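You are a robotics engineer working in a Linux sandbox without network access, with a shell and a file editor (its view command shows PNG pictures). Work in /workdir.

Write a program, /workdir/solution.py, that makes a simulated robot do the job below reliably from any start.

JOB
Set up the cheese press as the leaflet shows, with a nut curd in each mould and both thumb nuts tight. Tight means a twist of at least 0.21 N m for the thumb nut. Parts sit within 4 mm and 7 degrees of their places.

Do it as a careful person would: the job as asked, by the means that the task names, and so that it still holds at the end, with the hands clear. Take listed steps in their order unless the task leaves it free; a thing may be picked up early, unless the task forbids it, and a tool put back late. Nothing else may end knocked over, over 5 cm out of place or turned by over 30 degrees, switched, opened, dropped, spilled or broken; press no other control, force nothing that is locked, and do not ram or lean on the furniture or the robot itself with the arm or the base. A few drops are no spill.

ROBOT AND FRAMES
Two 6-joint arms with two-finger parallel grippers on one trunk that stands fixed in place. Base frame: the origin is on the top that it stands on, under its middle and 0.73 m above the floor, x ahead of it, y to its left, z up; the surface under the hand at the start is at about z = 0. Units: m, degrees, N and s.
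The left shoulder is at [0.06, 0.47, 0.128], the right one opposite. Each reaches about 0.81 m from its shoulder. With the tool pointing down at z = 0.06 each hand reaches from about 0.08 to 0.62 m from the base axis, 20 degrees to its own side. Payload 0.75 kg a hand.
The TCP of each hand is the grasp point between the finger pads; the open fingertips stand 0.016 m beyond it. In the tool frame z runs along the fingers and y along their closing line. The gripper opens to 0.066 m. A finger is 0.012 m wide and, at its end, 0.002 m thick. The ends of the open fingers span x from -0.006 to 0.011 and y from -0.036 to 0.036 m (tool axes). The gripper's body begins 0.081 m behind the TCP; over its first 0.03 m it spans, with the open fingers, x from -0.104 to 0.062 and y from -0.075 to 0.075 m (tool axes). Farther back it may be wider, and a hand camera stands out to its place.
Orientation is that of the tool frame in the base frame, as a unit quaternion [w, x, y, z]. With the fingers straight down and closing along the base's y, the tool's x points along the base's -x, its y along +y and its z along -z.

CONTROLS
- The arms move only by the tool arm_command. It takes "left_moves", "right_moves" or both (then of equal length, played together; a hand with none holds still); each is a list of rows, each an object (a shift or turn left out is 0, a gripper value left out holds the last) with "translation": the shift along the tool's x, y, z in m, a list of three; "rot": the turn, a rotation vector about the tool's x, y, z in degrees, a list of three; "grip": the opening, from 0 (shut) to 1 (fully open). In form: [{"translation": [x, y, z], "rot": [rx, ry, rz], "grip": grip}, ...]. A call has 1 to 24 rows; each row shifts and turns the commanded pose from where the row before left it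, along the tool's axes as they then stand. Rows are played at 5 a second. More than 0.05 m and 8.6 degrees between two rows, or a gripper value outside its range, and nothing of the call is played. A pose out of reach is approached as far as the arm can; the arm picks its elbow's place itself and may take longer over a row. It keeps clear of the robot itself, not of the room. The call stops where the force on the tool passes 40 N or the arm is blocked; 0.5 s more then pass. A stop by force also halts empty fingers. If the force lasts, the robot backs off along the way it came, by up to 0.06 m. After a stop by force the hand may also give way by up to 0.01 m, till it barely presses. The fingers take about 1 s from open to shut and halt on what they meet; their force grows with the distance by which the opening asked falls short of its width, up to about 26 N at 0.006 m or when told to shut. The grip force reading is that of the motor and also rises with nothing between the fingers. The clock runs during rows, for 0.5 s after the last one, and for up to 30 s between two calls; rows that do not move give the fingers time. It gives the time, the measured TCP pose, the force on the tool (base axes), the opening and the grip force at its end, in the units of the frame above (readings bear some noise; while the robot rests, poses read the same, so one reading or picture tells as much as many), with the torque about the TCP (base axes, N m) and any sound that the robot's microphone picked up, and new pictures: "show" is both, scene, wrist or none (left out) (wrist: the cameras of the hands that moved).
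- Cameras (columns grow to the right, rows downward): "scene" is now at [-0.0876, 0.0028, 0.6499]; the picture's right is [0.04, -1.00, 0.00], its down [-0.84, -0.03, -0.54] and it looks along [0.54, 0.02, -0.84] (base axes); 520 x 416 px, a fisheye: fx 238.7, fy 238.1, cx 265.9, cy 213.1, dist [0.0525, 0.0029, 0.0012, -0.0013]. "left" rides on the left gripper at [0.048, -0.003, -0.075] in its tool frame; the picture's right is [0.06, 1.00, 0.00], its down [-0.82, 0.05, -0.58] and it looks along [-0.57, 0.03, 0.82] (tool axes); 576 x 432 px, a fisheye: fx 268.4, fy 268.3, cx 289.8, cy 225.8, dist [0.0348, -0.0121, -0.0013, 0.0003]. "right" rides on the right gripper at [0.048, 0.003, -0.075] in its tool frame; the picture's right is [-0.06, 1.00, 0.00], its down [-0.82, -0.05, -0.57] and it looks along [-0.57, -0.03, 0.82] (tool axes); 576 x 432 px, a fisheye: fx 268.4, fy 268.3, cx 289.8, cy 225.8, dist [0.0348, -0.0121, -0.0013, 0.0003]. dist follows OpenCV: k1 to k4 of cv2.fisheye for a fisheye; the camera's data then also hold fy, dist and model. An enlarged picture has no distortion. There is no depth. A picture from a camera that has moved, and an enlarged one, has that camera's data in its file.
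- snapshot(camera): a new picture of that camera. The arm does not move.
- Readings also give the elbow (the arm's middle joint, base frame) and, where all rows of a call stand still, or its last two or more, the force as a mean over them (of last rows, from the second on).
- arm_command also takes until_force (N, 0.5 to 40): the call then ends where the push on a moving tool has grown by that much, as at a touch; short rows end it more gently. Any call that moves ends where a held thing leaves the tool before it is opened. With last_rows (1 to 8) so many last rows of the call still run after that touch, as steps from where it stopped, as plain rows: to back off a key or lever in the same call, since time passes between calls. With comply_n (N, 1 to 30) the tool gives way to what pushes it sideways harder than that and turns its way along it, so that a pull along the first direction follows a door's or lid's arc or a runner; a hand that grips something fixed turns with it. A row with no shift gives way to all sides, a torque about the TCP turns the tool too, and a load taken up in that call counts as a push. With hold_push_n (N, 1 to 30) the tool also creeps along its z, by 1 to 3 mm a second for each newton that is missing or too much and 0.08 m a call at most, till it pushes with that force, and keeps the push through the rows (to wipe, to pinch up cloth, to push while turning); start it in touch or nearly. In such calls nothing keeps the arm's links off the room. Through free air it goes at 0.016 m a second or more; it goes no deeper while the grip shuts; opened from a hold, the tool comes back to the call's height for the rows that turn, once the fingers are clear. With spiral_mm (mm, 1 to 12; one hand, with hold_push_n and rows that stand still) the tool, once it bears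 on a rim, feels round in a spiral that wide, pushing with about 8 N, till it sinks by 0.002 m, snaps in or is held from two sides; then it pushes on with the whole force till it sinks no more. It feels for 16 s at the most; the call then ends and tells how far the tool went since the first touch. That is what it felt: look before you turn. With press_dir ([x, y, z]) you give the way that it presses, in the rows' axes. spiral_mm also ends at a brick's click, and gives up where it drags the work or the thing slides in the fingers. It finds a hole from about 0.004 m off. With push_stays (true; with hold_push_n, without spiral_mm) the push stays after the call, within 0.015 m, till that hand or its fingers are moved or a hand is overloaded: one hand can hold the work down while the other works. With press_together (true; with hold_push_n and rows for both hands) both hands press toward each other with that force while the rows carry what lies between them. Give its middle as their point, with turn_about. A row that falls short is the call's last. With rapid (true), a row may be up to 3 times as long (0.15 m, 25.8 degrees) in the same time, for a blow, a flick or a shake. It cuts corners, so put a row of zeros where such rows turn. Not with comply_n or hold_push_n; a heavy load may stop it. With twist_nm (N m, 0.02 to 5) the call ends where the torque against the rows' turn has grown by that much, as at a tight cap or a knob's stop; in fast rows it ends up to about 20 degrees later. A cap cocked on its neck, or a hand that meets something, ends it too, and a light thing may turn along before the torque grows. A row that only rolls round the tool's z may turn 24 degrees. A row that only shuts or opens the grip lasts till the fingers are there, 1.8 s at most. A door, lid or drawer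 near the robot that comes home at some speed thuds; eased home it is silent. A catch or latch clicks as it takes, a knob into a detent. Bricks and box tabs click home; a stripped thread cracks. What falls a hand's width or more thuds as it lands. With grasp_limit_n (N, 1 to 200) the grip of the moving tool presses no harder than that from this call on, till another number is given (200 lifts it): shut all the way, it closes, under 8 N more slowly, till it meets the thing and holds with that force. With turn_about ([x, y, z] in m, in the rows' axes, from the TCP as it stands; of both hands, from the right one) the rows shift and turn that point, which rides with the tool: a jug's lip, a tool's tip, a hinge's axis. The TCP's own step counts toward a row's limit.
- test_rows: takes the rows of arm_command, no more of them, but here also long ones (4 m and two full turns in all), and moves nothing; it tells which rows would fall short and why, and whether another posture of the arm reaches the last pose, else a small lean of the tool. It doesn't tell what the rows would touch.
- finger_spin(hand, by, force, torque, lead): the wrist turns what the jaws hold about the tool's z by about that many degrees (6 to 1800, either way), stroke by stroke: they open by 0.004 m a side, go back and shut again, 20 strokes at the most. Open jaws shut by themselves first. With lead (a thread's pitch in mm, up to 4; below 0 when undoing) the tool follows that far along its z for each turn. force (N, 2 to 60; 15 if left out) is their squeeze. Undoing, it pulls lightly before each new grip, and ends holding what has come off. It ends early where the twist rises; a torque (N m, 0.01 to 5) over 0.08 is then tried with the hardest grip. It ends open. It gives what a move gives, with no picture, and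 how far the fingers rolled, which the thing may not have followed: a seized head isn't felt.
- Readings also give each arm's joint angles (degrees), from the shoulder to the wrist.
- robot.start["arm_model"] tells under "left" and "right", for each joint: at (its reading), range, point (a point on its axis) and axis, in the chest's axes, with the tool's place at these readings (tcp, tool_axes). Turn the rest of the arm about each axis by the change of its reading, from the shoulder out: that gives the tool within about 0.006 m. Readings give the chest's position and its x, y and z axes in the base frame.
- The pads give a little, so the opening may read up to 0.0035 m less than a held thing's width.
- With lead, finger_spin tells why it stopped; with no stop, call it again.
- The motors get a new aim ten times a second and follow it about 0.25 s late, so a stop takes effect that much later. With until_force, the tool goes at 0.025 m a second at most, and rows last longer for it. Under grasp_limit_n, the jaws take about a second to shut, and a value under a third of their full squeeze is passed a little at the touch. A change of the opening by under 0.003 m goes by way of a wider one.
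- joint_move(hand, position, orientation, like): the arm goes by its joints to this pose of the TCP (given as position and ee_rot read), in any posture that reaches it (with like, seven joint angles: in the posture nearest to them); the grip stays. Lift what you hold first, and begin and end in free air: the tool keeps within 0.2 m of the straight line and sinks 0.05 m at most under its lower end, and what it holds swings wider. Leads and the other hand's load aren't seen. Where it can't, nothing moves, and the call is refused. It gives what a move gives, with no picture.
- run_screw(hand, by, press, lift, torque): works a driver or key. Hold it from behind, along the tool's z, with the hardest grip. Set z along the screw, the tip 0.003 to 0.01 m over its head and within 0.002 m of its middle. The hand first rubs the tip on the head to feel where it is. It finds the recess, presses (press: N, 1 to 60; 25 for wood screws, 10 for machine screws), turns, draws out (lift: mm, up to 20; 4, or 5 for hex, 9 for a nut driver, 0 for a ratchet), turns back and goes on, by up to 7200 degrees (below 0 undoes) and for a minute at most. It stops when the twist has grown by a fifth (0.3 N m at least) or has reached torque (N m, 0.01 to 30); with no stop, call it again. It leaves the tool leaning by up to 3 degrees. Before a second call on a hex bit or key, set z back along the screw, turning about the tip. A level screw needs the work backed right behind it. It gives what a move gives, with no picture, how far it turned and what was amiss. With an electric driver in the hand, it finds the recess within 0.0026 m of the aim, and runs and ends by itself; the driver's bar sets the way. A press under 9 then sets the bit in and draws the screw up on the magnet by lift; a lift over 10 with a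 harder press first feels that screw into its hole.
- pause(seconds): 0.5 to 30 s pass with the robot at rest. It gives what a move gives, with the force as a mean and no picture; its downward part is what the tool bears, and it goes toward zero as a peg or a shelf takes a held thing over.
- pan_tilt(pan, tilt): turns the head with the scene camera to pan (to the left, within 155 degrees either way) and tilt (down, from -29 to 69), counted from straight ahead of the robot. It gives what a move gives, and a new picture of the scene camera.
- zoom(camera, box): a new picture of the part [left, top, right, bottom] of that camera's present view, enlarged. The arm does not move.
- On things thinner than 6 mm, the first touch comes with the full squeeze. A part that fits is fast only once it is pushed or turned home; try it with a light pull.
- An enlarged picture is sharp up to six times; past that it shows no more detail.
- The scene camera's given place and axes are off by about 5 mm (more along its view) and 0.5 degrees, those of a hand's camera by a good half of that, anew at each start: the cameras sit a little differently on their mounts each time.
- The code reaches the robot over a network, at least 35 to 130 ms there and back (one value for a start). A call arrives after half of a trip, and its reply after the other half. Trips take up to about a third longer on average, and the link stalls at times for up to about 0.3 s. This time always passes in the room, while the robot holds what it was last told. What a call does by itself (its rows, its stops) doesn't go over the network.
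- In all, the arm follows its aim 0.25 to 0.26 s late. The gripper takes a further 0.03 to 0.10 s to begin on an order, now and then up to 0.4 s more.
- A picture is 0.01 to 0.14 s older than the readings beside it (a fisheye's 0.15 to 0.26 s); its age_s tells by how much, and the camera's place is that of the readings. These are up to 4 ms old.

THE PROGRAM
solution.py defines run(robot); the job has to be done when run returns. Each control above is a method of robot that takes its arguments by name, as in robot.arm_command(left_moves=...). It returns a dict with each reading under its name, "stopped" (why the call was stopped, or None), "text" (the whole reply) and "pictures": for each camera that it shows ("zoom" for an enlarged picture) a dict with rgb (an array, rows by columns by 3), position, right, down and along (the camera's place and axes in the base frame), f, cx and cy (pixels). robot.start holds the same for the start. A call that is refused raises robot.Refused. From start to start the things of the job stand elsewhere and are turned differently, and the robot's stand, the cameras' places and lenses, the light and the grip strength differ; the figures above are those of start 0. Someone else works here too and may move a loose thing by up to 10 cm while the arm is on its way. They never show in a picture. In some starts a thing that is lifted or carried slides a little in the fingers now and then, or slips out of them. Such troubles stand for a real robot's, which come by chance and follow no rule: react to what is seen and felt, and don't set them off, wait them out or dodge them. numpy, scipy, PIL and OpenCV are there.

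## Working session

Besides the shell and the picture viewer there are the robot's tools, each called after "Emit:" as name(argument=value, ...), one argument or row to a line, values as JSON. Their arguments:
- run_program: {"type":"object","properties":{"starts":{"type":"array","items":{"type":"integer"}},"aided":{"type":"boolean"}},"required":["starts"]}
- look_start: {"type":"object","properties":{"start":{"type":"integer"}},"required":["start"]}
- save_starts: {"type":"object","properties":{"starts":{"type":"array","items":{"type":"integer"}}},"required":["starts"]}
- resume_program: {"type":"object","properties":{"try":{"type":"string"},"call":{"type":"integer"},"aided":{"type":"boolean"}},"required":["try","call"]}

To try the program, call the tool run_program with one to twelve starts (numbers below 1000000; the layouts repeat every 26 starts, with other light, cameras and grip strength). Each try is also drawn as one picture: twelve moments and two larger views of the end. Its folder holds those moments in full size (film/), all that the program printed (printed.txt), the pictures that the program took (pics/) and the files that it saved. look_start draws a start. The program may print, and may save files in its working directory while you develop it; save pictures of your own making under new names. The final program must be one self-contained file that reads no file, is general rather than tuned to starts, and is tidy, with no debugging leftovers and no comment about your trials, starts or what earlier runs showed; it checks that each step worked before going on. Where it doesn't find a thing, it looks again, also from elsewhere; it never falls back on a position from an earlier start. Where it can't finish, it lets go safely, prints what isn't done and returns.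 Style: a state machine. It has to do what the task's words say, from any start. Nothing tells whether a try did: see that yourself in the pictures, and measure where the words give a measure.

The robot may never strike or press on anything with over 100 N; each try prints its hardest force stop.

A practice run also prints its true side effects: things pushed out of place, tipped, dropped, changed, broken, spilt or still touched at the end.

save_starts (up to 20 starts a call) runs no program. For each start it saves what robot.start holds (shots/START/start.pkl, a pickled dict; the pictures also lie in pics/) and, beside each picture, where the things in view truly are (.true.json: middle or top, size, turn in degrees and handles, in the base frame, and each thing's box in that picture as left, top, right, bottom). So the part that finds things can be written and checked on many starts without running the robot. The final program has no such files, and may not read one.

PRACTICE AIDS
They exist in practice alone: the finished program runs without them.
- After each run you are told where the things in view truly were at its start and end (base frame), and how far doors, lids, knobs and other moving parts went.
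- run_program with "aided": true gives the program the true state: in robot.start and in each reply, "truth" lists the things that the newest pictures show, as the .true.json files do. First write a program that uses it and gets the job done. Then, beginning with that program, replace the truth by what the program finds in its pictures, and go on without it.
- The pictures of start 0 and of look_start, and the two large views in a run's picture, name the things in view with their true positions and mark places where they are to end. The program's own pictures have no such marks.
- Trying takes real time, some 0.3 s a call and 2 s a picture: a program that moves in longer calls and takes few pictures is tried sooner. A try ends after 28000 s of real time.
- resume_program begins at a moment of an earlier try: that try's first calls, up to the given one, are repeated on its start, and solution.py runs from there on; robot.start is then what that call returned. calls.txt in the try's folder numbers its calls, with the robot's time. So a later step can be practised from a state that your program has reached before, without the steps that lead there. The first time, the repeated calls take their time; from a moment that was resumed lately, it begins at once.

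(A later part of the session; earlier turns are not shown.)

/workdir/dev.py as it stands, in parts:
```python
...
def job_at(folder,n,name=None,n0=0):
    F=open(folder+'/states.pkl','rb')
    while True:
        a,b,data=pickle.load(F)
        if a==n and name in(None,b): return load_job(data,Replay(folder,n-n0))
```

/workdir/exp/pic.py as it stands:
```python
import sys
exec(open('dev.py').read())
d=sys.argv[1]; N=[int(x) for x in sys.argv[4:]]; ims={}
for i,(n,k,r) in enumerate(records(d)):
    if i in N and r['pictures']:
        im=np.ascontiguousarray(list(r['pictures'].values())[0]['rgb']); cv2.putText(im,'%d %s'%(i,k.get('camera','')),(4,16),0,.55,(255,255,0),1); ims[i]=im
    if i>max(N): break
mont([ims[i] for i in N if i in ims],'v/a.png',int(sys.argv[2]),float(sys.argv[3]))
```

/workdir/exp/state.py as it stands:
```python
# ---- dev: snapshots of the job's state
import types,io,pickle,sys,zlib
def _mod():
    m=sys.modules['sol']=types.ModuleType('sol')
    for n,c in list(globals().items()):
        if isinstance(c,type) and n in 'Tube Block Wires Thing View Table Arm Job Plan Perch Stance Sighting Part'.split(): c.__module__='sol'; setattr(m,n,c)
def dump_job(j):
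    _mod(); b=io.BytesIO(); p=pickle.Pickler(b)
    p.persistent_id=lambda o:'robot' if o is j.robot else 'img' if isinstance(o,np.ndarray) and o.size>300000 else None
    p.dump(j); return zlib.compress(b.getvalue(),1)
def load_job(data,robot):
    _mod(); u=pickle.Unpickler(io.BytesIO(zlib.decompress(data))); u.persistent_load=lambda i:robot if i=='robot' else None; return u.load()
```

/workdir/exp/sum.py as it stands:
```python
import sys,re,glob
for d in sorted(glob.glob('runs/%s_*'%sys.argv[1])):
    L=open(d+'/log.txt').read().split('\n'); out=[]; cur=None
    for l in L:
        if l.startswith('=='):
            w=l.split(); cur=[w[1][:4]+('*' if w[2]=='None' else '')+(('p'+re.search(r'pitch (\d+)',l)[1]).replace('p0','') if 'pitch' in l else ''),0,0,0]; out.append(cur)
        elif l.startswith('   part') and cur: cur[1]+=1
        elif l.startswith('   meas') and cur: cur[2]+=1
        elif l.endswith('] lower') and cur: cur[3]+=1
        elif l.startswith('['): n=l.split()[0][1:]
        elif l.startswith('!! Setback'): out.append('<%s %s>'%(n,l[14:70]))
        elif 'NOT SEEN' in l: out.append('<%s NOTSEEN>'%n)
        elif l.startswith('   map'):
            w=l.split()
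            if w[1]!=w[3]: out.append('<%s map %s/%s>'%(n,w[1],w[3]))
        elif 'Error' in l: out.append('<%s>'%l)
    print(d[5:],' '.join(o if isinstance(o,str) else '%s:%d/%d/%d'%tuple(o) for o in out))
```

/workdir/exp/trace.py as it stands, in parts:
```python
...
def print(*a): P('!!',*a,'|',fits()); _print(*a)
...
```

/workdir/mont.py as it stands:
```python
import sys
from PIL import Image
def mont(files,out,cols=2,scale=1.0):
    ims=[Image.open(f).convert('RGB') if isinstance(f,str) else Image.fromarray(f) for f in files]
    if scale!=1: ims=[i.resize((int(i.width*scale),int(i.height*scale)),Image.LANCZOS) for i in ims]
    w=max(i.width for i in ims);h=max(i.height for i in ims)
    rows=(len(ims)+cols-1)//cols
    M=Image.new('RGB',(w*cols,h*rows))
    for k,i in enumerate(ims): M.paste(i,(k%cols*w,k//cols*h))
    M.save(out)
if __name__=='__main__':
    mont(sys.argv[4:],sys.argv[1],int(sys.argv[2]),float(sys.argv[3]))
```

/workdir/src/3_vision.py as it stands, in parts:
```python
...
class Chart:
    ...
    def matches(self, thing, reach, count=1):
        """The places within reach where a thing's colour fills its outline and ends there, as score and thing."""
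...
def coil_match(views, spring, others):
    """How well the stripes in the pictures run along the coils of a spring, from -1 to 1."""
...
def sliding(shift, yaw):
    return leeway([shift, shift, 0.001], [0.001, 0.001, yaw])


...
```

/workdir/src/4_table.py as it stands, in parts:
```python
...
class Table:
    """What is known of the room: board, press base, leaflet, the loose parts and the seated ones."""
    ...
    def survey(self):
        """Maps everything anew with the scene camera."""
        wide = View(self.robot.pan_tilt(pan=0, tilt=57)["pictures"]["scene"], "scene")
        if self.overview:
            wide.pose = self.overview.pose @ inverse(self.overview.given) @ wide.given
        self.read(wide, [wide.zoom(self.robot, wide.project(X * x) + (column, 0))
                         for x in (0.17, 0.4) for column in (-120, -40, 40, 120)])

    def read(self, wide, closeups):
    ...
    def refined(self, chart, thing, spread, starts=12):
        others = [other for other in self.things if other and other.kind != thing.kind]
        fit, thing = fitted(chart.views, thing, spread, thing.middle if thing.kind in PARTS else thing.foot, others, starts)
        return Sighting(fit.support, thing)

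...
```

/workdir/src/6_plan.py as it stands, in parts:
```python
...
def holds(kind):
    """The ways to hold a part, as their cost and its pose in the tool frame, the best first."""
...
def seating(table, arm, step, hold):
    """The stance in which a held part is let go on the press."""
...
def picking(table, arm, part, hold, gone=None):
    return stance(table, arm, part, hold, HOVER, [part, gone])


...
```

```bash
cd /workdir; python3 exp/sum.py 029 | sed -E 's/ [a-z*]+(p[0-9]+)?:[345]\/[24]\/1//g; s/ perc:[045]\/0\/0//g' | cut -c1-700; echo; grep -n -E '^\[|==|!!|map|held' runs/029_start59/log.txt | sed -n '/== curd/,$p' | cut -c1-260 | head -70
```

```text
029_start53 bar:4/8/1 spri:4/4/2 nutp15:8/2/1 perc:3/0/0
029_start54 bar:4/4/2 sprip45:5/8/2 nut:9/2/1
029_start55 nut:9/2/1
029_start56 disc:0/0/0 <54 reach: the disc is no longer where it was | all:0.62/472> nut:9/2/1
029_start57 foll:0/0/0 <318 reach: the follower is no longer where it was | all:0.64> nutp15:8/2/1
029_start58 nut:9/2/1
029_start59 <211 release: the left arm out of reach | > curd:4/0/0 <240 carry: the right arm stopped in row 9 (right hand): the > <245 NOTSEEN> curdp30:6/0/0 <315 carry: the right arm stopped in row 7 (right hand): the > <320 NOTSEEN> <320 map 7/8> <331 NOTSEEN> <331 map 7/8> <331 NOTSEEN> <331 map 7/8> <331 NOTSEEN> <331 map 7/8> <331 NOTSEEN> <331 map 7/8> <331 NOTSEEN> <331 map 7/8> <331 NOTSEEN> <331 map 7/8> <331 NOTSEEN> <331 map 7/8> <331 NOTSEEN> <331 map 7/8> <331 search: no curd is to be seen | col0.85 mould:0.83/69[0.> <349 NOTSEEN> <349 map 7/8> <358 NOTSEEN> <358 map 7/8> <358 NOTSEEN> <358 map 7/8> <358 NOTSEEN> <358 map 7/8> <358 NOTSEEN> <358 map 7/8> <358 NOTSEEN> <358 map 7
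029_start60 <483 prepare: there is no way to take a spring to the press |> <494 prepare: there is no way to take a spring to the press |> <503 prepare: there is no way to take a spring to the press |> <512 prepare: there is no way to take a spring to the press |> <521 prepare: there is no way to take a spring to the press |>
029_start61 follp15:6/4/1 nutp15:9/2/1
029_start62 nutp30:9/2/1
029_start63 nut:9/2/1
029_start64 bar:4/12/2 nut:9/2/1 perc:3/0/0

128:== curd None left cost 8.3 at [512.  180.9   6.6] tilt 18 pitch 15 x 8 spot [210.    7.9  10. ]
129:[178 240s] reach
134:[188 274s] grasp
135:   held 191 w 42.7 [ 7.9 -0.  33.8] [-15.   -0.1] all:0.86/66[-0.,,0.3,0.3] curd:0.67/72[0.,-0.,,0.4]
136:[191 278s] carry
137:[193 286s] align
138:   meas 194 rel [-1.   1.3 24.6] tilt [-0.8  0.7] miss 0.9 held [ 8.8 -0.2 34.4] all:0.80/194[0.4,1.3,1.1] curd:0.58/75[-0.7,0.9,-0.7]
154:   meas 210 rel [ 0.4 -0.9  2.2] tilt [-1.2  2. ] miss 1.0 held [ 8.3 -0.2 35.2] all:0.79/187[-0.3,1.,,0.2] curd:0.65/75[0.2,-0.3,-0.7]
155:[210 302s] lower
156:   end 211 rel [ 0.6 -1.3  0.6] tilt [-0.8  1.4] held [ 8.4 -0.2 36.8] all:0.80/188[-0.,,0.8,0.4] curd:0.82/76[0.3,-0.5,-1.5]
157:[211 302s] release
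159:!! Setback in release: the left arm out of reach | 
160:[212 305s] recover
161:[216 310s] survey
163:   map 9 of 9 [('curd', 210, 7, 24, 0)]
164:== curd ('curd', -1) right cost -0.3 at [209.8   7.2  10. ] tilt 0 pitch 0 x 3 spot None
165:[227 319s] reach
170:[237 338s] grasp
171:   held 240 w 43.0 [ 3.8 -0.1 32. ] [0.6 0. ] all:0.79/164[-0.8,-0.2,0.4] curd:0.84/72[-0.1,-0.1,0.1]
172:[240 342s] carry
173:      TEXT 241 arm_command ['stopped in row 9 (right hand): the held thing left the tool; the commanded pose is now the measured one']
174:!! Setback in carry: the right arm stopped in row 9 (right hand): the held thing left the tool; the commanded pose is now the measured one | 
175:[241 345s] recover
176:[245 351s] survey
178:   map 9 of 9 [('curd', 226, -26, 24, 0)]
179:== curd ('curd', -1) right cost -0.2 at [225.7 -26.1  10. ] tilt 0 pitch 0 x 3 spot None
180:[256 359s] reach
185:[266 377s] grasp
186:   held 269 w 42.8 [ 1.6 -0.1 33.6] [0.7 0.1] all:0.80/194[-0.2,0.,-0.1] curd:0.81/70[-0.1,-0.1,-0.3]
187:[269 381s] carry
188:[270 385s] align
189:   meas 271 rel [-1.5  0.2 67.6] tilt [-0.1 -0.1] miss 1.5 held [ 1.6 -0.1 33.6] all:0.78/391[-0.1,-0.,-0.3] curd:0.81/70[0.1,0.,-0.1] press:0.75/336[-0.,-0.,-0.1] mould:0.66/83[-0.3,0.2,0.,]
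196:   meas 278 rel [ 0.9  0.8 42.5] tilt [ 0.  -0.1] miss 1.3 held [ 1.6 -0.1 33.5] all:0.77/401[-0.1,-0.,-0.1] curd:0.80/70[-0.,,0.,,0.1] press:0.75/369[0.1,0.,0.,] mould:0.71/83[0.1,-0.2,0.,]
197:[278 392s] lower
205:   end 286 rel [ 1.  -0.  27.3] tilt [0.2 0. ] held [ 1.5 -0.  33.5] all:0.78/387[-0.1,-0.,,0.1] curd:0.71/70[-0.,0.,-0.]
206:[286 400s] release
207:[287 401s] leave
208:[288 403s] survey
210:   map 8 of 8 []
211:== curd ('curd', 1) right cost 10.3 at [ 172.1 -393.2    4.5] tilt 19 pitch 30 x -7 spot None
212:[299 410s] reach
219:[312 432s] grasp
220:   held 315 w 43.6 [-7.9  0.3 29.5] [28.6 -0. ] all:0.76/58[-0.,-0.2,0.3] curd:0.91/43[-0.2,0.3,-0.2]
221:[315 436s] carry
222:      TEXT 316 arm_command ['stopped in row 7 (right hand): the held thing left the tool; the commanded pose is now the measured one']
223:!! Setback in carry: the right arm stopped in row 7 (right hand): the held thing left the tool; the commanded pose is now the measured one | 
224:[316 438s] recover
225:[320 444s] survey
227:   map 7 of 8 []
228:[331 451s] search
230:   map 7 of 8 []
232:   map 7 of 8 []
234:   map 7 of 8 []
236:   map 7 of 8 []
238:   map 7 of 8 []
240:   map 7 of 8 []
242:   map 7 of 8 []
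244:   map 7 of 8 []
245:!! Setback in search: no curd is to be seen | col0.85 mould:0.83/69[0.7,0.6,0.,] col0.99 curd:0.81/13[-1.,-0.2,-0.,] col0.97 curd:0.18/10[0.3,0.1,0.,] col0.04
246:[349 494s] recover
247:[349 494s] survey
249:   map 7 of 8 []
250:[358 495s] search
252:   map 7 of 8 []
254:   map 7 of 8 []
256:   map 7 of 8 []
258:   map 7 of 8 []
260:   map 7 of 8 []
262:   map 7 of 8 []
264:   map 7 of 8 []
```

```bash
cd /workdir && grep -n -E '^\[|==|!!|map|held|seat' runs/029_start60/log.txt | sed -n '/== bar/,$p' | cut -c1-420 | head -40
```

```text
264:== bar ('bar', 0) left cost 5.1 at [469.5  16.2   9.9] tilt 0 pitch 15 x -19 spot None
265:[367 476s] reach
270:[377 494s] grasp
271:   held 380 w 29.1 [-20.   -0.1  25.1] [-15.    0.1] all:0.75/74[0.3,0.,0.1] bar:0.95/107[-0.2,-0.2,-0.2]
272:[380 497s] carry
273:[381 502s] align
274:   meas 387 rel [-1.6  2.7 73.3] tilt [-0.3 -0.1] yaw -0.34 miss 3.7 held [-19.9  -0.1  25.2] all:0.81/114[0.6,-0.5,-0.,] bar:0.97/108[0.,,0.1,-0.1] all:0.79/247[0.2,0.6,1.5] press:0.74/945[0.2,0.1,-0.2] press:0.70/1067[-1.1,0.9,1.1] bar:0.78/708[-0.2,-1.5,-1.1]
278:   meas 396 rel [ 1.  -0.8 56.9] tilt [-0.2  0.2] yaw 0.24 miss 1.6 held [-19.9  -0.1  25.2] all:0.81/122[0.8,0.3,0.1] bar:0.97/108[-0.,0.,-0.] all:0.76/247[0.3,0.4,1.3] press:0.75/924[0.2,0.1,-0.2] press:0.71/972[-1.3,0.7,1.2] bar:0.80/654[0.4,0.1,0.,]
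279:   meas 403 rel [ 1.   0.9 77. ] tilt [0.6 0.5] yaw 0.37 miss 1.8 held [-19.9  -0.1  25.2] all:0.81/114[0.6,0.1,0.1] bar:0.97/108[-0.,0.,0.] all:0.79/247[0.1,0.4,1.1] press:0.74/955[0.2,0.1,-0.1] press:0.71/1088[-1.2,0.3,1.5] bar:0.75/614[-0.1,-0.2,-0.2]
287:   meas 416 rel [-0.7 -0.6 58.6] tilt [0.1 0.2] yaw -0.11 miss 1.1 held [-19.9  -0.1  25.2] all:0.83/119[0.2,-0.,,0.,] bar:0.97/108[-0.,0.,0.] all:0.77/247[0.1,0.2,0.9] press:0.75/926[0.2,0.2,-0.2] press:0.71/988[-1.3,0.8,1.1] bar:0.79/650[0.3,-0.1,0.1]
288:[416 519s] lower
307:   end 434 rel [-2.3 -0.8 -0.4] tilt [-0.3  0.1] yaw 0.00 held [-19.9  -0.2  25.4] all:0.70/227[-0.2,0.5,0.3] bar:0.91/101[-0.,-0.2,0.2]
308:[434 541s] release
309:[435 543s] leave
310:[436 545s] survey
311:   seat {('bar', 0)} OK base:0.75/413[0.,-0.1,-0.,] disc:00/0 c50 disc:00/0 c50 mould:76/215 c99 mould:75/169 c98 curd:00/0 c50 curd:00/0 c50 follower:76/82 c63 follower:69/36 c71 bar:92/329 c96 [('f-1', -41.1, -0.2, 54.0), ('f1', 40.6, 0.5, 54.0), ('b0', -0.9, -1.0, 90.0)]
312:   map 4 of 4 []
313:== spring ('spring', -1) right cost -0.4 at [182.6  22.3  10. ] tilt 0 pitch 0 x 3 spot None
314:[447 553s] reach
320:[459 576s] grasp
321:   held 462 w 16.9 [ 2.7  0.5 28.6] [-0.2 -0.1] all:0.77/189[0.7,0.4,0.9] spring:0.60/58[-0.4,0.3,0.4]
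322:[462 578s] carry
323:[463 583s] align
324:   meas 464 rel [-1.5 -1.5 65.3] tilt [ 0.9 -0.5] miss 2.1 held [ 2.8  0.3 28.7] all:0.83/200[0.,-0.3,-1.6] spring:0.60/58[0.1,-0.,-0.1] press:0.79/181[0.,-0.2,-0.5]
328:   meas 468 rel [-0.1 -0.3 38.9] tilt [ 1.4 -0.6] miss 0.3 held [ 2.9 -0.1 28.6] all:0.84/196[0.1,-0.2,-0.7] spring:0.65/57[0.3,-0.2,0.1] press:0.78/185[0.,-0.1,-0.1]
329:[468 587s] lower
345:   end 481 rel [0.2 1.5 2.1] tilt [ 0.4 -0.1] held [ 2.8 -0.1 28.5] all:0.76/182[0.3,0.2,-0.4] spring:0.55/43[-0.,,0.1,0.1]
346:[481 607s] release
347:[482 608s] leave
348:[483 610s] survey
349:   seat {('spring', -1)} OK base:0.76/408[0.,0.,-0.] disc:00/0 c50 disc:00/0 c50 mould:76/216 c99 mould:75/172 c98 curd:00/0 c50 curd:00/0 c50 follower:76/82 c61 follower:71/38 c69 bar:92/322 c94 spring:63/49 c82 [('f1', 40.6, 0.5, 54.0), ('b0', -0.9, -1.0, 90.0), ('s-1', -99.6, 0.8, 102.0)]
350:   map 3 of 3 []
351:!! Setback in prepare: there is no way to take a spring to the press | nut:0.76/63[0.,-0.1,0.,] nut:0.63/77[-0.1,-0.1,0.,] nut:0.58/75[-0.1,0.,,0.,] nut:0.54/76[-0.,-0.,0.] nut:0.54/76[-0.1,0.1,-0.,] nut:0.61/76[-0.2,-0.1,0.,] nut:0.62/77[-0.1,-0.,,0.,]
352:[494 618s] recover
353:[494 618s] survey
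354:   seat set() OK base:0.76/409[-0.,-0.,-0.] disc:00/0 c50 disc:00/0 c50 mould:76/216 c99 mould:74/172 c98 curd:00/0 c50 curd:00/0 c50 follower:76/82 c59 follower:70/37 c73 bar:92/323 c94 spring:60/49 c82 [('f1', 40.5, 0.5, 54.0), ('b0', -0.9, -1.0, 90.0), ('s-1', -99.5, 0.5, 102.0)]
355:   map 3 of 3 []
356:!! Setback in prepare: there is no way to take a spring to the press | nut:0.77/63[0.,-0.1,0.,] nut:0.62/77[0.1,0.1,0.,] nut:0.56/75[0.1,0.1,0.,] nut:0.54/76[0.1,0.1,0.,] nut:0.53/76[0.,,0.1,-0.,] nut:0.59/76[-0.1,0.,,0.,] nut:0.61/77[-0.,0.,0.]
357:[503 631s] recover
358:[503 631s] survey
```

```bash
cd /workdir && python3 - <<'E'
exec(open('dev.py').read())
j=job_at('runs/029_start60',494,'recover'); t=j.table
for p in t.loose: print(p.kind,p.foot*1000,p.axis)
for a in j.arms:
    print(a.side,a.errors,a.shoulder)
    for c,h in holds('spring')[:5]:
        print(round(c,1),picking(t,a,t.loose[0],h).cost,seating(t,a,('spring',1),h).cost)
print(t.base.pose)
for k,p in t.seated.items(): print(k,p.foot*1000,p.axis)
E
grep -n "map" runs/029_start60/log.txt | head -12 | cut -c1-600; sed -n 150,160p runs/029_start59/log.txt | cut -c1-400
```

```text
spring [ 27.85 -32.59  -0.01] [-0. -0.  1.]
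nut [344.39 226.54  10.04] [-0.  0.  1.]
nut [ 185.96 -144.06   10.12] [0. 0. 1.]
left [-0.1   0.52  0.01  0.62  0.22 -0.01 -0.53 -0.29 -0.29 -0.51  0.4  -0.   -1.45 -0.57  0.58  0.88 -0.81 -0.37  0.07 -0.34 -0.28  0.63 -0.92  0.25] [0.06 0.47 0.13]
0.0 inf -0.2097213264716657
3.4 inf -0.13465037027363522
3.4 inf -0.2690926989954021
10.0 inf -0.046409774986122976
10.0 inf -0.18468190969674358
right [-0.51 -0.21 -0.14  1.08 -0.25 -0.29  0.16 -0.07 -0.92 -0.13 -0.05 -0.03 -0.99 -0.68  0.04  0.47  0.92  0.15 -0.02  0.09  0.55  0.02  0.27  0.2 ] [ 0.06 -0.47  0.13]
0.0 inf inf
3.4 inf inf
3.4 inf inf
10.0 inf 1.5968432878328707
10.0 inf 2.0592566312325618
[[-0.   -1.    0.    0.3 ]
 [ 1.   -0.   -0.    0.03]
 [ 0.    0.    1.    0.01]
 [ 0.    0.    0.    1.  ]]
('disc', -1) [295.47  -9.44  26.  ] [ 0. -0.  1.]
('disc', 1) [295.28  73.47  26.  ] [ 0. -0.  1.]
('mould', -1) [296.05  -8.37  26.  ] [ 0. -0.  1.]
('mould', 1) [295.74  72.62  26.  ] [ 0. -0.  1.]
('curd', -1) [295.08  -8.41  36.  ] [ 0. -0.  1.]
('curd', 1) [292.13  72.83  36.  ] [ 0. -0.  1.]
('follower', -1) [295.78  -8.85  64.  ] [ 0. -0.  1.]
('follower', 1) [295.01  72.9   64.  ] [ 0. -0.  1.]
('bar', 0) [296.48  31.45 100.  ] [ 0. -0.  1.]
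('spring', -1) [294.83 -67.24 112.  ] [ 0. -0.  1.]
3:   map 13 of 13 [('base', 296, 32, 83, 0), ('bar', 469, 16, 16, 0), ('disc', 317, -253, 15, 0), ('disc', 365, 315, 15, 0), ('curd', 438, -262, 24, 0), ('curd', 447, 406, 20, 17), ('follower', 189, -256, 28, 0), ('follower', 455, 250, 28, 0), ('mould', 533, -281, 29, 10), ('mould', 151, 319, 29, 10), ('spring', 183, 22, 22, 0), ('spring', 370, 160, 22, 0), ('nut', 345, 227, 18, 0), ('nut', 186, -144, 18, 0)]
32:   map 12 of 12 [('spring', 28, -33, 12, 0)]
61:   map 11 of 11 []
92:   map 10 of 10 []
129:   map 9 of 9 []
166:   map 8 of 8 []
198:   map 7 of 7 []
224:   map 6 of 6 []
263:   map 5 of 5 []
312:   map 4 of 4 []
350:   map 3 of 3 []
355:   map 3 of 3 []
      align rel [-0.2 -0.9  3.1] tilt [-0.7  1.5] F [-1.2, -0.8, 11.1]
      align rel [-0.2 -0.9  3.1] tilt [-0.6  1.6] F [-0.4, -5.4, 12.8]
      align rel [-0.1 -0.7  3. ] tilt [-0.8  1.5] F [0.2, -5.6, 11.8]
      align rel [-0.3 -0.   2.9] tilt [-0.7  1.2] F [-0.7, -0.9, 8.6]
   meas 210 rel [ 0.4 -0.9  2.2] tilt [-1.2  2. ] miss 1.0 held [ 8.3 -0.2 35.2] all:0.79/187[-0.3,1.,,0.2] curd:0.65/75[0.2,-0.3,-0.7]
[210 302s] lower
   end 211 rel [ 0.6 -1.3  0.6] tilt [-0.8  1.4] held [ 8.4 -0.2 36.8] all:0.80/188[-0.,,0.8,0.4] curd:0.82/76[0.3,-0.5,-1.5]
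[211 302s] release
      TEXT 212 arm_command ["left hand out of reach, approached as far as the arm can: row 1 (row 1: the arm can't take that pose from this posture; short by 0.0 m and 3.0 degrees)"]
!! Setback in release: the left arm out of reach | 
[212 305s] recover
```

View /workdir/runs/029_start59/film.png

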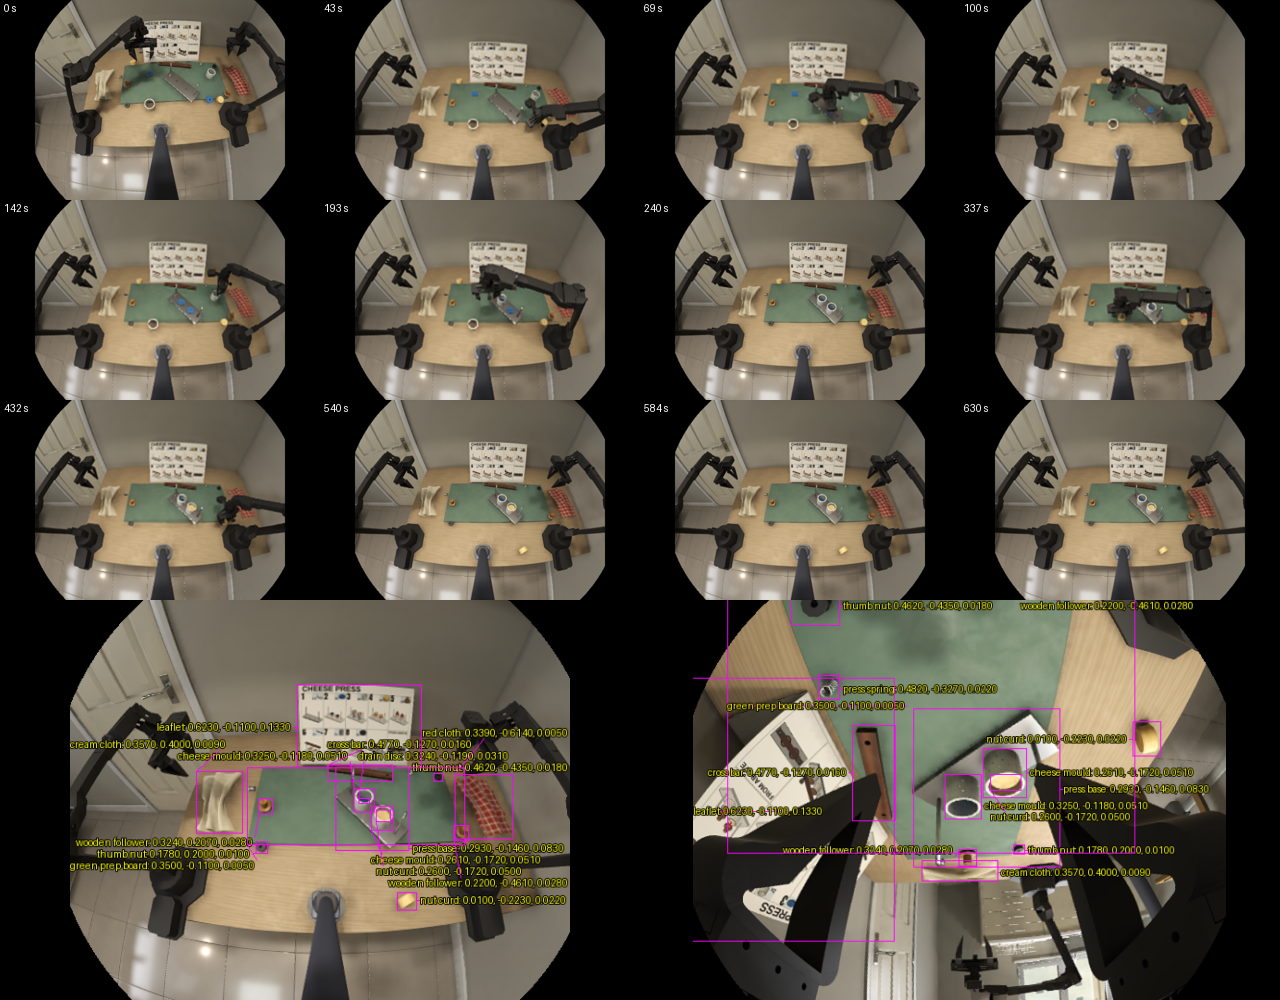

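```bash
cd /workdir && cat > exp/sc.py <<'E'
# replay a survey: python3 exp/sc.py RUN CALL [kind]
exec(open('dev.py').read())
j=job_at(sys.argv[1],int(sys.argv[2]),'survey'); K=sys.argv[3:]
_r=Table.rated
def rated(s,chart,guess,doubt):
    r=_r(s,chart,guess,doubt); p=r.thing
    if not K or p.kind in K: print(p.kind,doubt,'%.2f'%r.score,p.middle*1000,p.axis,'edge %.2f'%s.refined(chart,p,sliding(.1,.1)).score,'col %.2f'%chart.matches(p,0)[0][0],'coil %.2f'%coil_match(chart.views,p,s.things))
    global C; C=chart
    return r
Table.rated=rated
j.survey()
E
grep -n "survey" runs/029_start60/log.txt | head -3; python3 exp/sc.py runs/029_start60 $(grep -m1 -oP '^\[\K\d+(?= \d+s\] survey)' runs/029_start60/log.txt) spring; echo; python3 exp/sc.py runs/029_start60 483 spring; python3 exp/pic.py runs/029_start60 3 0.8 487 488 491
```

```text
30:[42 64s] survey
59:[82 120s] survey
90:[122 174s] survey
spring 0.7 1.69 [182.55  22.37  21.99] [-0.  0.  1.] edge 0.78 col 0.67 coil 0.31
spring 1.5 1.70 [182.56  22.39  21.99] [-0.  0.  1.] edge 0.78 col 0.68 coil 0.31
spring 1.5 0.16 [179.83  21.86  16.3 ] [-0.7  -0.05  0.71] edge 0.41 col 0.36 coil 0.05
spring 1.5 1.16 [370.1  160.02  22.01] [-0.  0.  1.] edge 0.68 col 0.40 coil 0.27
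spring 1.5 0.35 [373.09 160.88  18.27] [ 0.94  0.34 -0.  ] edge 0.73 col 0.36 coil 0.02
spring 1.5 0.23 [373.46 163.91  18.3 ] [ 1.   -0.01  0.  ] edge 0.36 col 0.42 coil 0.08
spring 1.5 0.30 [372.16 160.59  18.33] [0.93 0.36 0.  ] edge 0.62 col 0.35 coil 0.03
spring 1.5 1.23 [ 27.79 -32.68  12.  ] [-0.  0.  1.] edge 0.46 col 0.19 coil 0.42
spring 1.5 -0.10 [ 27.24 -33.07   8.28] [0.84 0.55 0.  ] edge 0.37 col 0.23 coil 0.00
spring 1.5 -0.96 [ 30.65 -32.4    8.3 ] [ 0.62  0.78 -0.  ] edge 0.39 col 0.29 coil -0.27
spring 1.5 0.20 [ 26.05 -34.78   8.28] [0.97 0.24 0.  ] edge 0.38 col 0.27 coil 0.12
spring 1.5 0.60 [579.2  599.35  12.02] [0. 0. 1.] edge 0.17 col 0.16 coil 0.32
spring 1.5 -0.12 [580.8  606.46   8.26] [-0.69  0.72  0.  ] edge 0.14 col 0.23 coil 0.10
spring 1.5 -0.42 [581.06 605.72   8.24] [-0.43  0.91  0.  ] edge 0.19 col 0.20 coil -0.01
spring 1.5 -0.21 [582.59 605.73   8.31] [-0.88  0.48 -0.  ] edge 0.12 col 0.23 coil 0.08

spring 0.7 1.27 [ 27.85 -32.59  11.99] [-0. -0.  1.] edge 0.52 col 0.18 coil 0.42
spring 1.5 0.71 [574.55 581.55  12.01] [ 0. -0.  1.] edge 0.18 col 0.19 coil 0.35
spring 1.5 -0.11 [575.28 586.09   8.22] [-0.75  0.67  0.  ] edge 0.07 col 0.23 coil 0.11
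spring 1.5 -0.40 [575.93 587.5    8.3 ] [-0.45  0.89 -0.  ] edge 0.18 col 0.22 coil 0.00
spring 1.5 -0.34 [576.18 585.84   8.25] [-0.87  0.49 -0.  ] edge 0.08 col 0.22 coil 0.05
spring 1.5 1.03 [ 26.73 -33.65  12.  ] [0. 0. 1.] edge 0.48 col 0.17 coil 0.32
spring 1.5 -0.26 [ 27.5  -33.29   8.28] [0.82 0.57 0.  ] edge 0.39 col 0.25 coil -0.05
spring 1.5 -0.88 [ 30.18 -33.09   8.3 ] [ 0.62  0.78 -0.  ] edge 0.34 col 0.30 coil -0.27
spring 1.5 -0.03 [ 26.28 -34.87   8.29] [0.96 0.27 0.  ] edge 0.37 col 0.27 coil 0.05
spring 1.5 -0.44 [ 646.16 -201.74   12.  ] [0. 0. 1.] edge 0.00 col 0.26 coil 0.00
spring 1.5 -0.54 [ 650.7  -203.25    8.3 ] [-0.97  0.26  0.  ] edge 0.00 col 0.26 coil 0.00
spring 1.5 -0.55 [ 650.7  -203.25    8.3 ] [1. 0. 0.] edge 0.00 col 0.25 coil 0.00
spring 1.5 -0.55 [ 652.21 -203.25    8.3 ] [-0.87  0.5   0.  ] edge 0.00 col 0.25 coil 0.00
spring 1.5 -0.35 [450.03 478.62  12.  ] [-0.  0.  1.] edge 0.28 col 0.13 coil -0.01
spring 1.5 -1.20 [448.57 482.94   8.28] [1.   0.06 0.  ] edge 0.16 col 0.18 coil -0.26
spring 1.5 -1.78 [449.32 482.51   8.24] [-0.68  0.74  0.  ] edge 0.19 col 0.18 coil -0.46
spring 1.5 -1.74 [449.19 482.55   8.29] [-0.94  0.34  0.  ] edge 0.10 col 0.18 coil -0.43
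```

View /workdir/v/a.png

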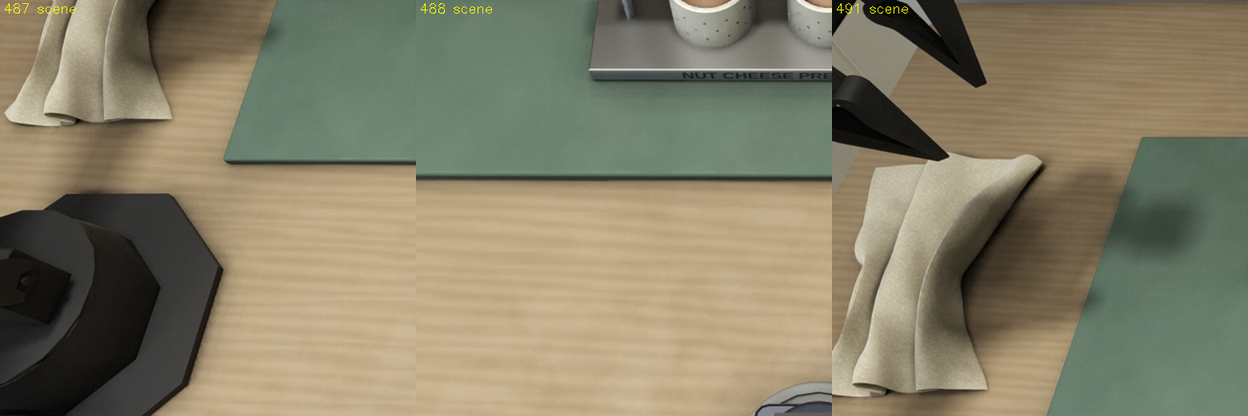

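```bash
cd /workdir && for f in $(grep -l "held thing left" runs/*/log.txt); do echo $f; grep -B8 -A5 '^!!.*held thing left' $f | grep -E '^\[.*(carry|align|grasp|lower)|^!!|map|held [0-9]' | cut -c1-170; done 2>/dev/null | head -70; cat exp/mock.py | head -80
```

```text
runs/018_start5/log.txt
runs/025_start35/log.txt
[473 550s] align
[476 552s] lower
!! Setback in lower: the right arm stopped in row 10 (right hand): the held thing left the tool; the commanded pose is now the measured one | 
   map 9 of 9 []
runs/025_start38/log.txt
[664 934s] grasp
   held 667 w 29.1 [ 3.1 -0.1 18.2] [ 0.3 -0. ] all:0.87/130[-0.4,-0.2,0.3] bar:0.94/121[0.1,0.4,-0.1]
[667 937s] carry
!! Setback in carry: the right arm stopped in row 9 (right hand): the held thing left the tool; the commanded pose is now the measured one | 
   map 5 of 5 [('bar', 404, -104, 16, 0)]
runs/029_start59/log.txt
[237 338s] grasp
   held 240 w 43.0 [ 3.8 -0.1 32. ] [0.6 0. ] all:0.79/164[-0.8,-0.2,0.4] curd:0.84/72[-0.1,-0.1,0.1]
[240 342s] carry
!! Setback in carry: the right arm stopped in row 9 (right hand): the held thing left the tool; the commanded pose is now the measured one | 
   map 9 of 9 [('curd', 226, -26, 24, 0)]
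[312 432s] grasp
   held 315 w 43.6 [-7.9  0.3 29.5] [28.6 -0. ] all:0.76/58[-0.,-0.2,0.3] curd:0.91/43[-0.2,0.3,-0.2]
[315 436s] carry
!! Setback in carry: the right arm stopped in row 7 (right hand): the held thing left the tool; the commanded pose is now the measured one | 
   map 7 of 8 []
# smoke test of the state machine: ideal arm, no vision
exec(open('dev.py').read())
D=pickle.load(open('exp/sur.pkl','rb')); S=globals().get('S',26)
R0=list(records('runs/021_start%d'%S)); W,V0,wide0=D[S]
def _init(s,views,things,spread,pivot,others=(),starts=0,spacing=0): s.motion=np.eye(4); s.support=.7; s.count=99; s.variance=spread@spread.T/50; s.strain=0
Fit.__init__=_init
colour_match=lambda *a:.9
def _survey(T):
    if not T.board:
        T.board=[w for w in W if w.kind=='board'][0]; T.base=[w for w in W if w.kind=='base'][0]; T.overview=wide0; T.find_leaflet(Chart(wide0,V0)); T.loose=[w for w in W if w.kind in PARTS]
    if 'ONSURVEY' in globals(): ONSURVEY(T)
Table.survey=_survey
class Mock:
    class Refused(Exception): pass
    def __init__(s):
        s.start=R0[0][2]; s.p={h:rpose(s.start,h) for h in('left','right')}; s.w={'left':.066,'right':.066}; s.t=0; s.turned=Counter()
    def reply(s,tq=0):
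        r=dict(s.start,text='',stopped=None,clock=s.t,pictures={})
        for h,p in s.p.items():
            q=Rotation.from_matrix(p[:3,:3]).as_quat(); r.update({h+'_position':p[:3,3].tolist(),h+'_ee_rot':[q[3],*q[:3]],h+'_width':s.w[h],h+'_torque':[0,0,tq]})
        return r
    def arm_command(s,**k):
        import json; json.dumps(k); tq=.03
        for h in s.p:
            rows=k.get(h+'_moves',[]); assert len(rows)<=24
            for row in rows:
                rot=np.array(row.get('rot',[0,0,0.])); tr=np.array(row.get('translation',[0,0,0.])); assert norm(tr)<=.05 and (norm(rot)<=8.6 or norm(rot)<=24 and not rot[:2].any())
                s.p[h]=s.p[h]@frame(turn(rot),tr); s.t+=.2
                if 'grip' in row:
                    assert 0<=row['grip']<=1
                    s.w[h]=row['grip']*.066 or PARTS[J.plan.step[0] if J.plan.step else J.kind].width*MM-.001
                if isinstance(J.plan,Perch) and s.w[h]<.032: s.turned[J.plan.step]+=rot[2]; tq=.03+max(0,s.turned[J.plan.step]-2060)*.004
        s.t+=.6; r=s.reply(tq)
        if 'ONCMD' in globals(): ONCMD(s,r,k)
        return r
    def snapshot(s,camera): return dict(s.reply(),pictures={camera:[r for n,k,r in R0 if n=='snapshot' and k['camera']==camera][0]['pictures'][camera]})
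    def zoom(s,camera,box): return dict(s.reply(),pictures=[r for n,k,r in R0 if n=='zoom'][0]['pictures'])
_ji=Job.__init__
def ji(s,r):
    global J; J=s; _ji(s,r)
Job.__init__=ji
LOGNAME='/tmp/mock.txt'; os.chdir('/tmp')
exec(open('/workdir/exp/trace.py').read())
dump_job=lambda j:b''; Rec.put=lambda s,n,k,r:setattr(s,'clock',r['clock'])
run(Mock())
```

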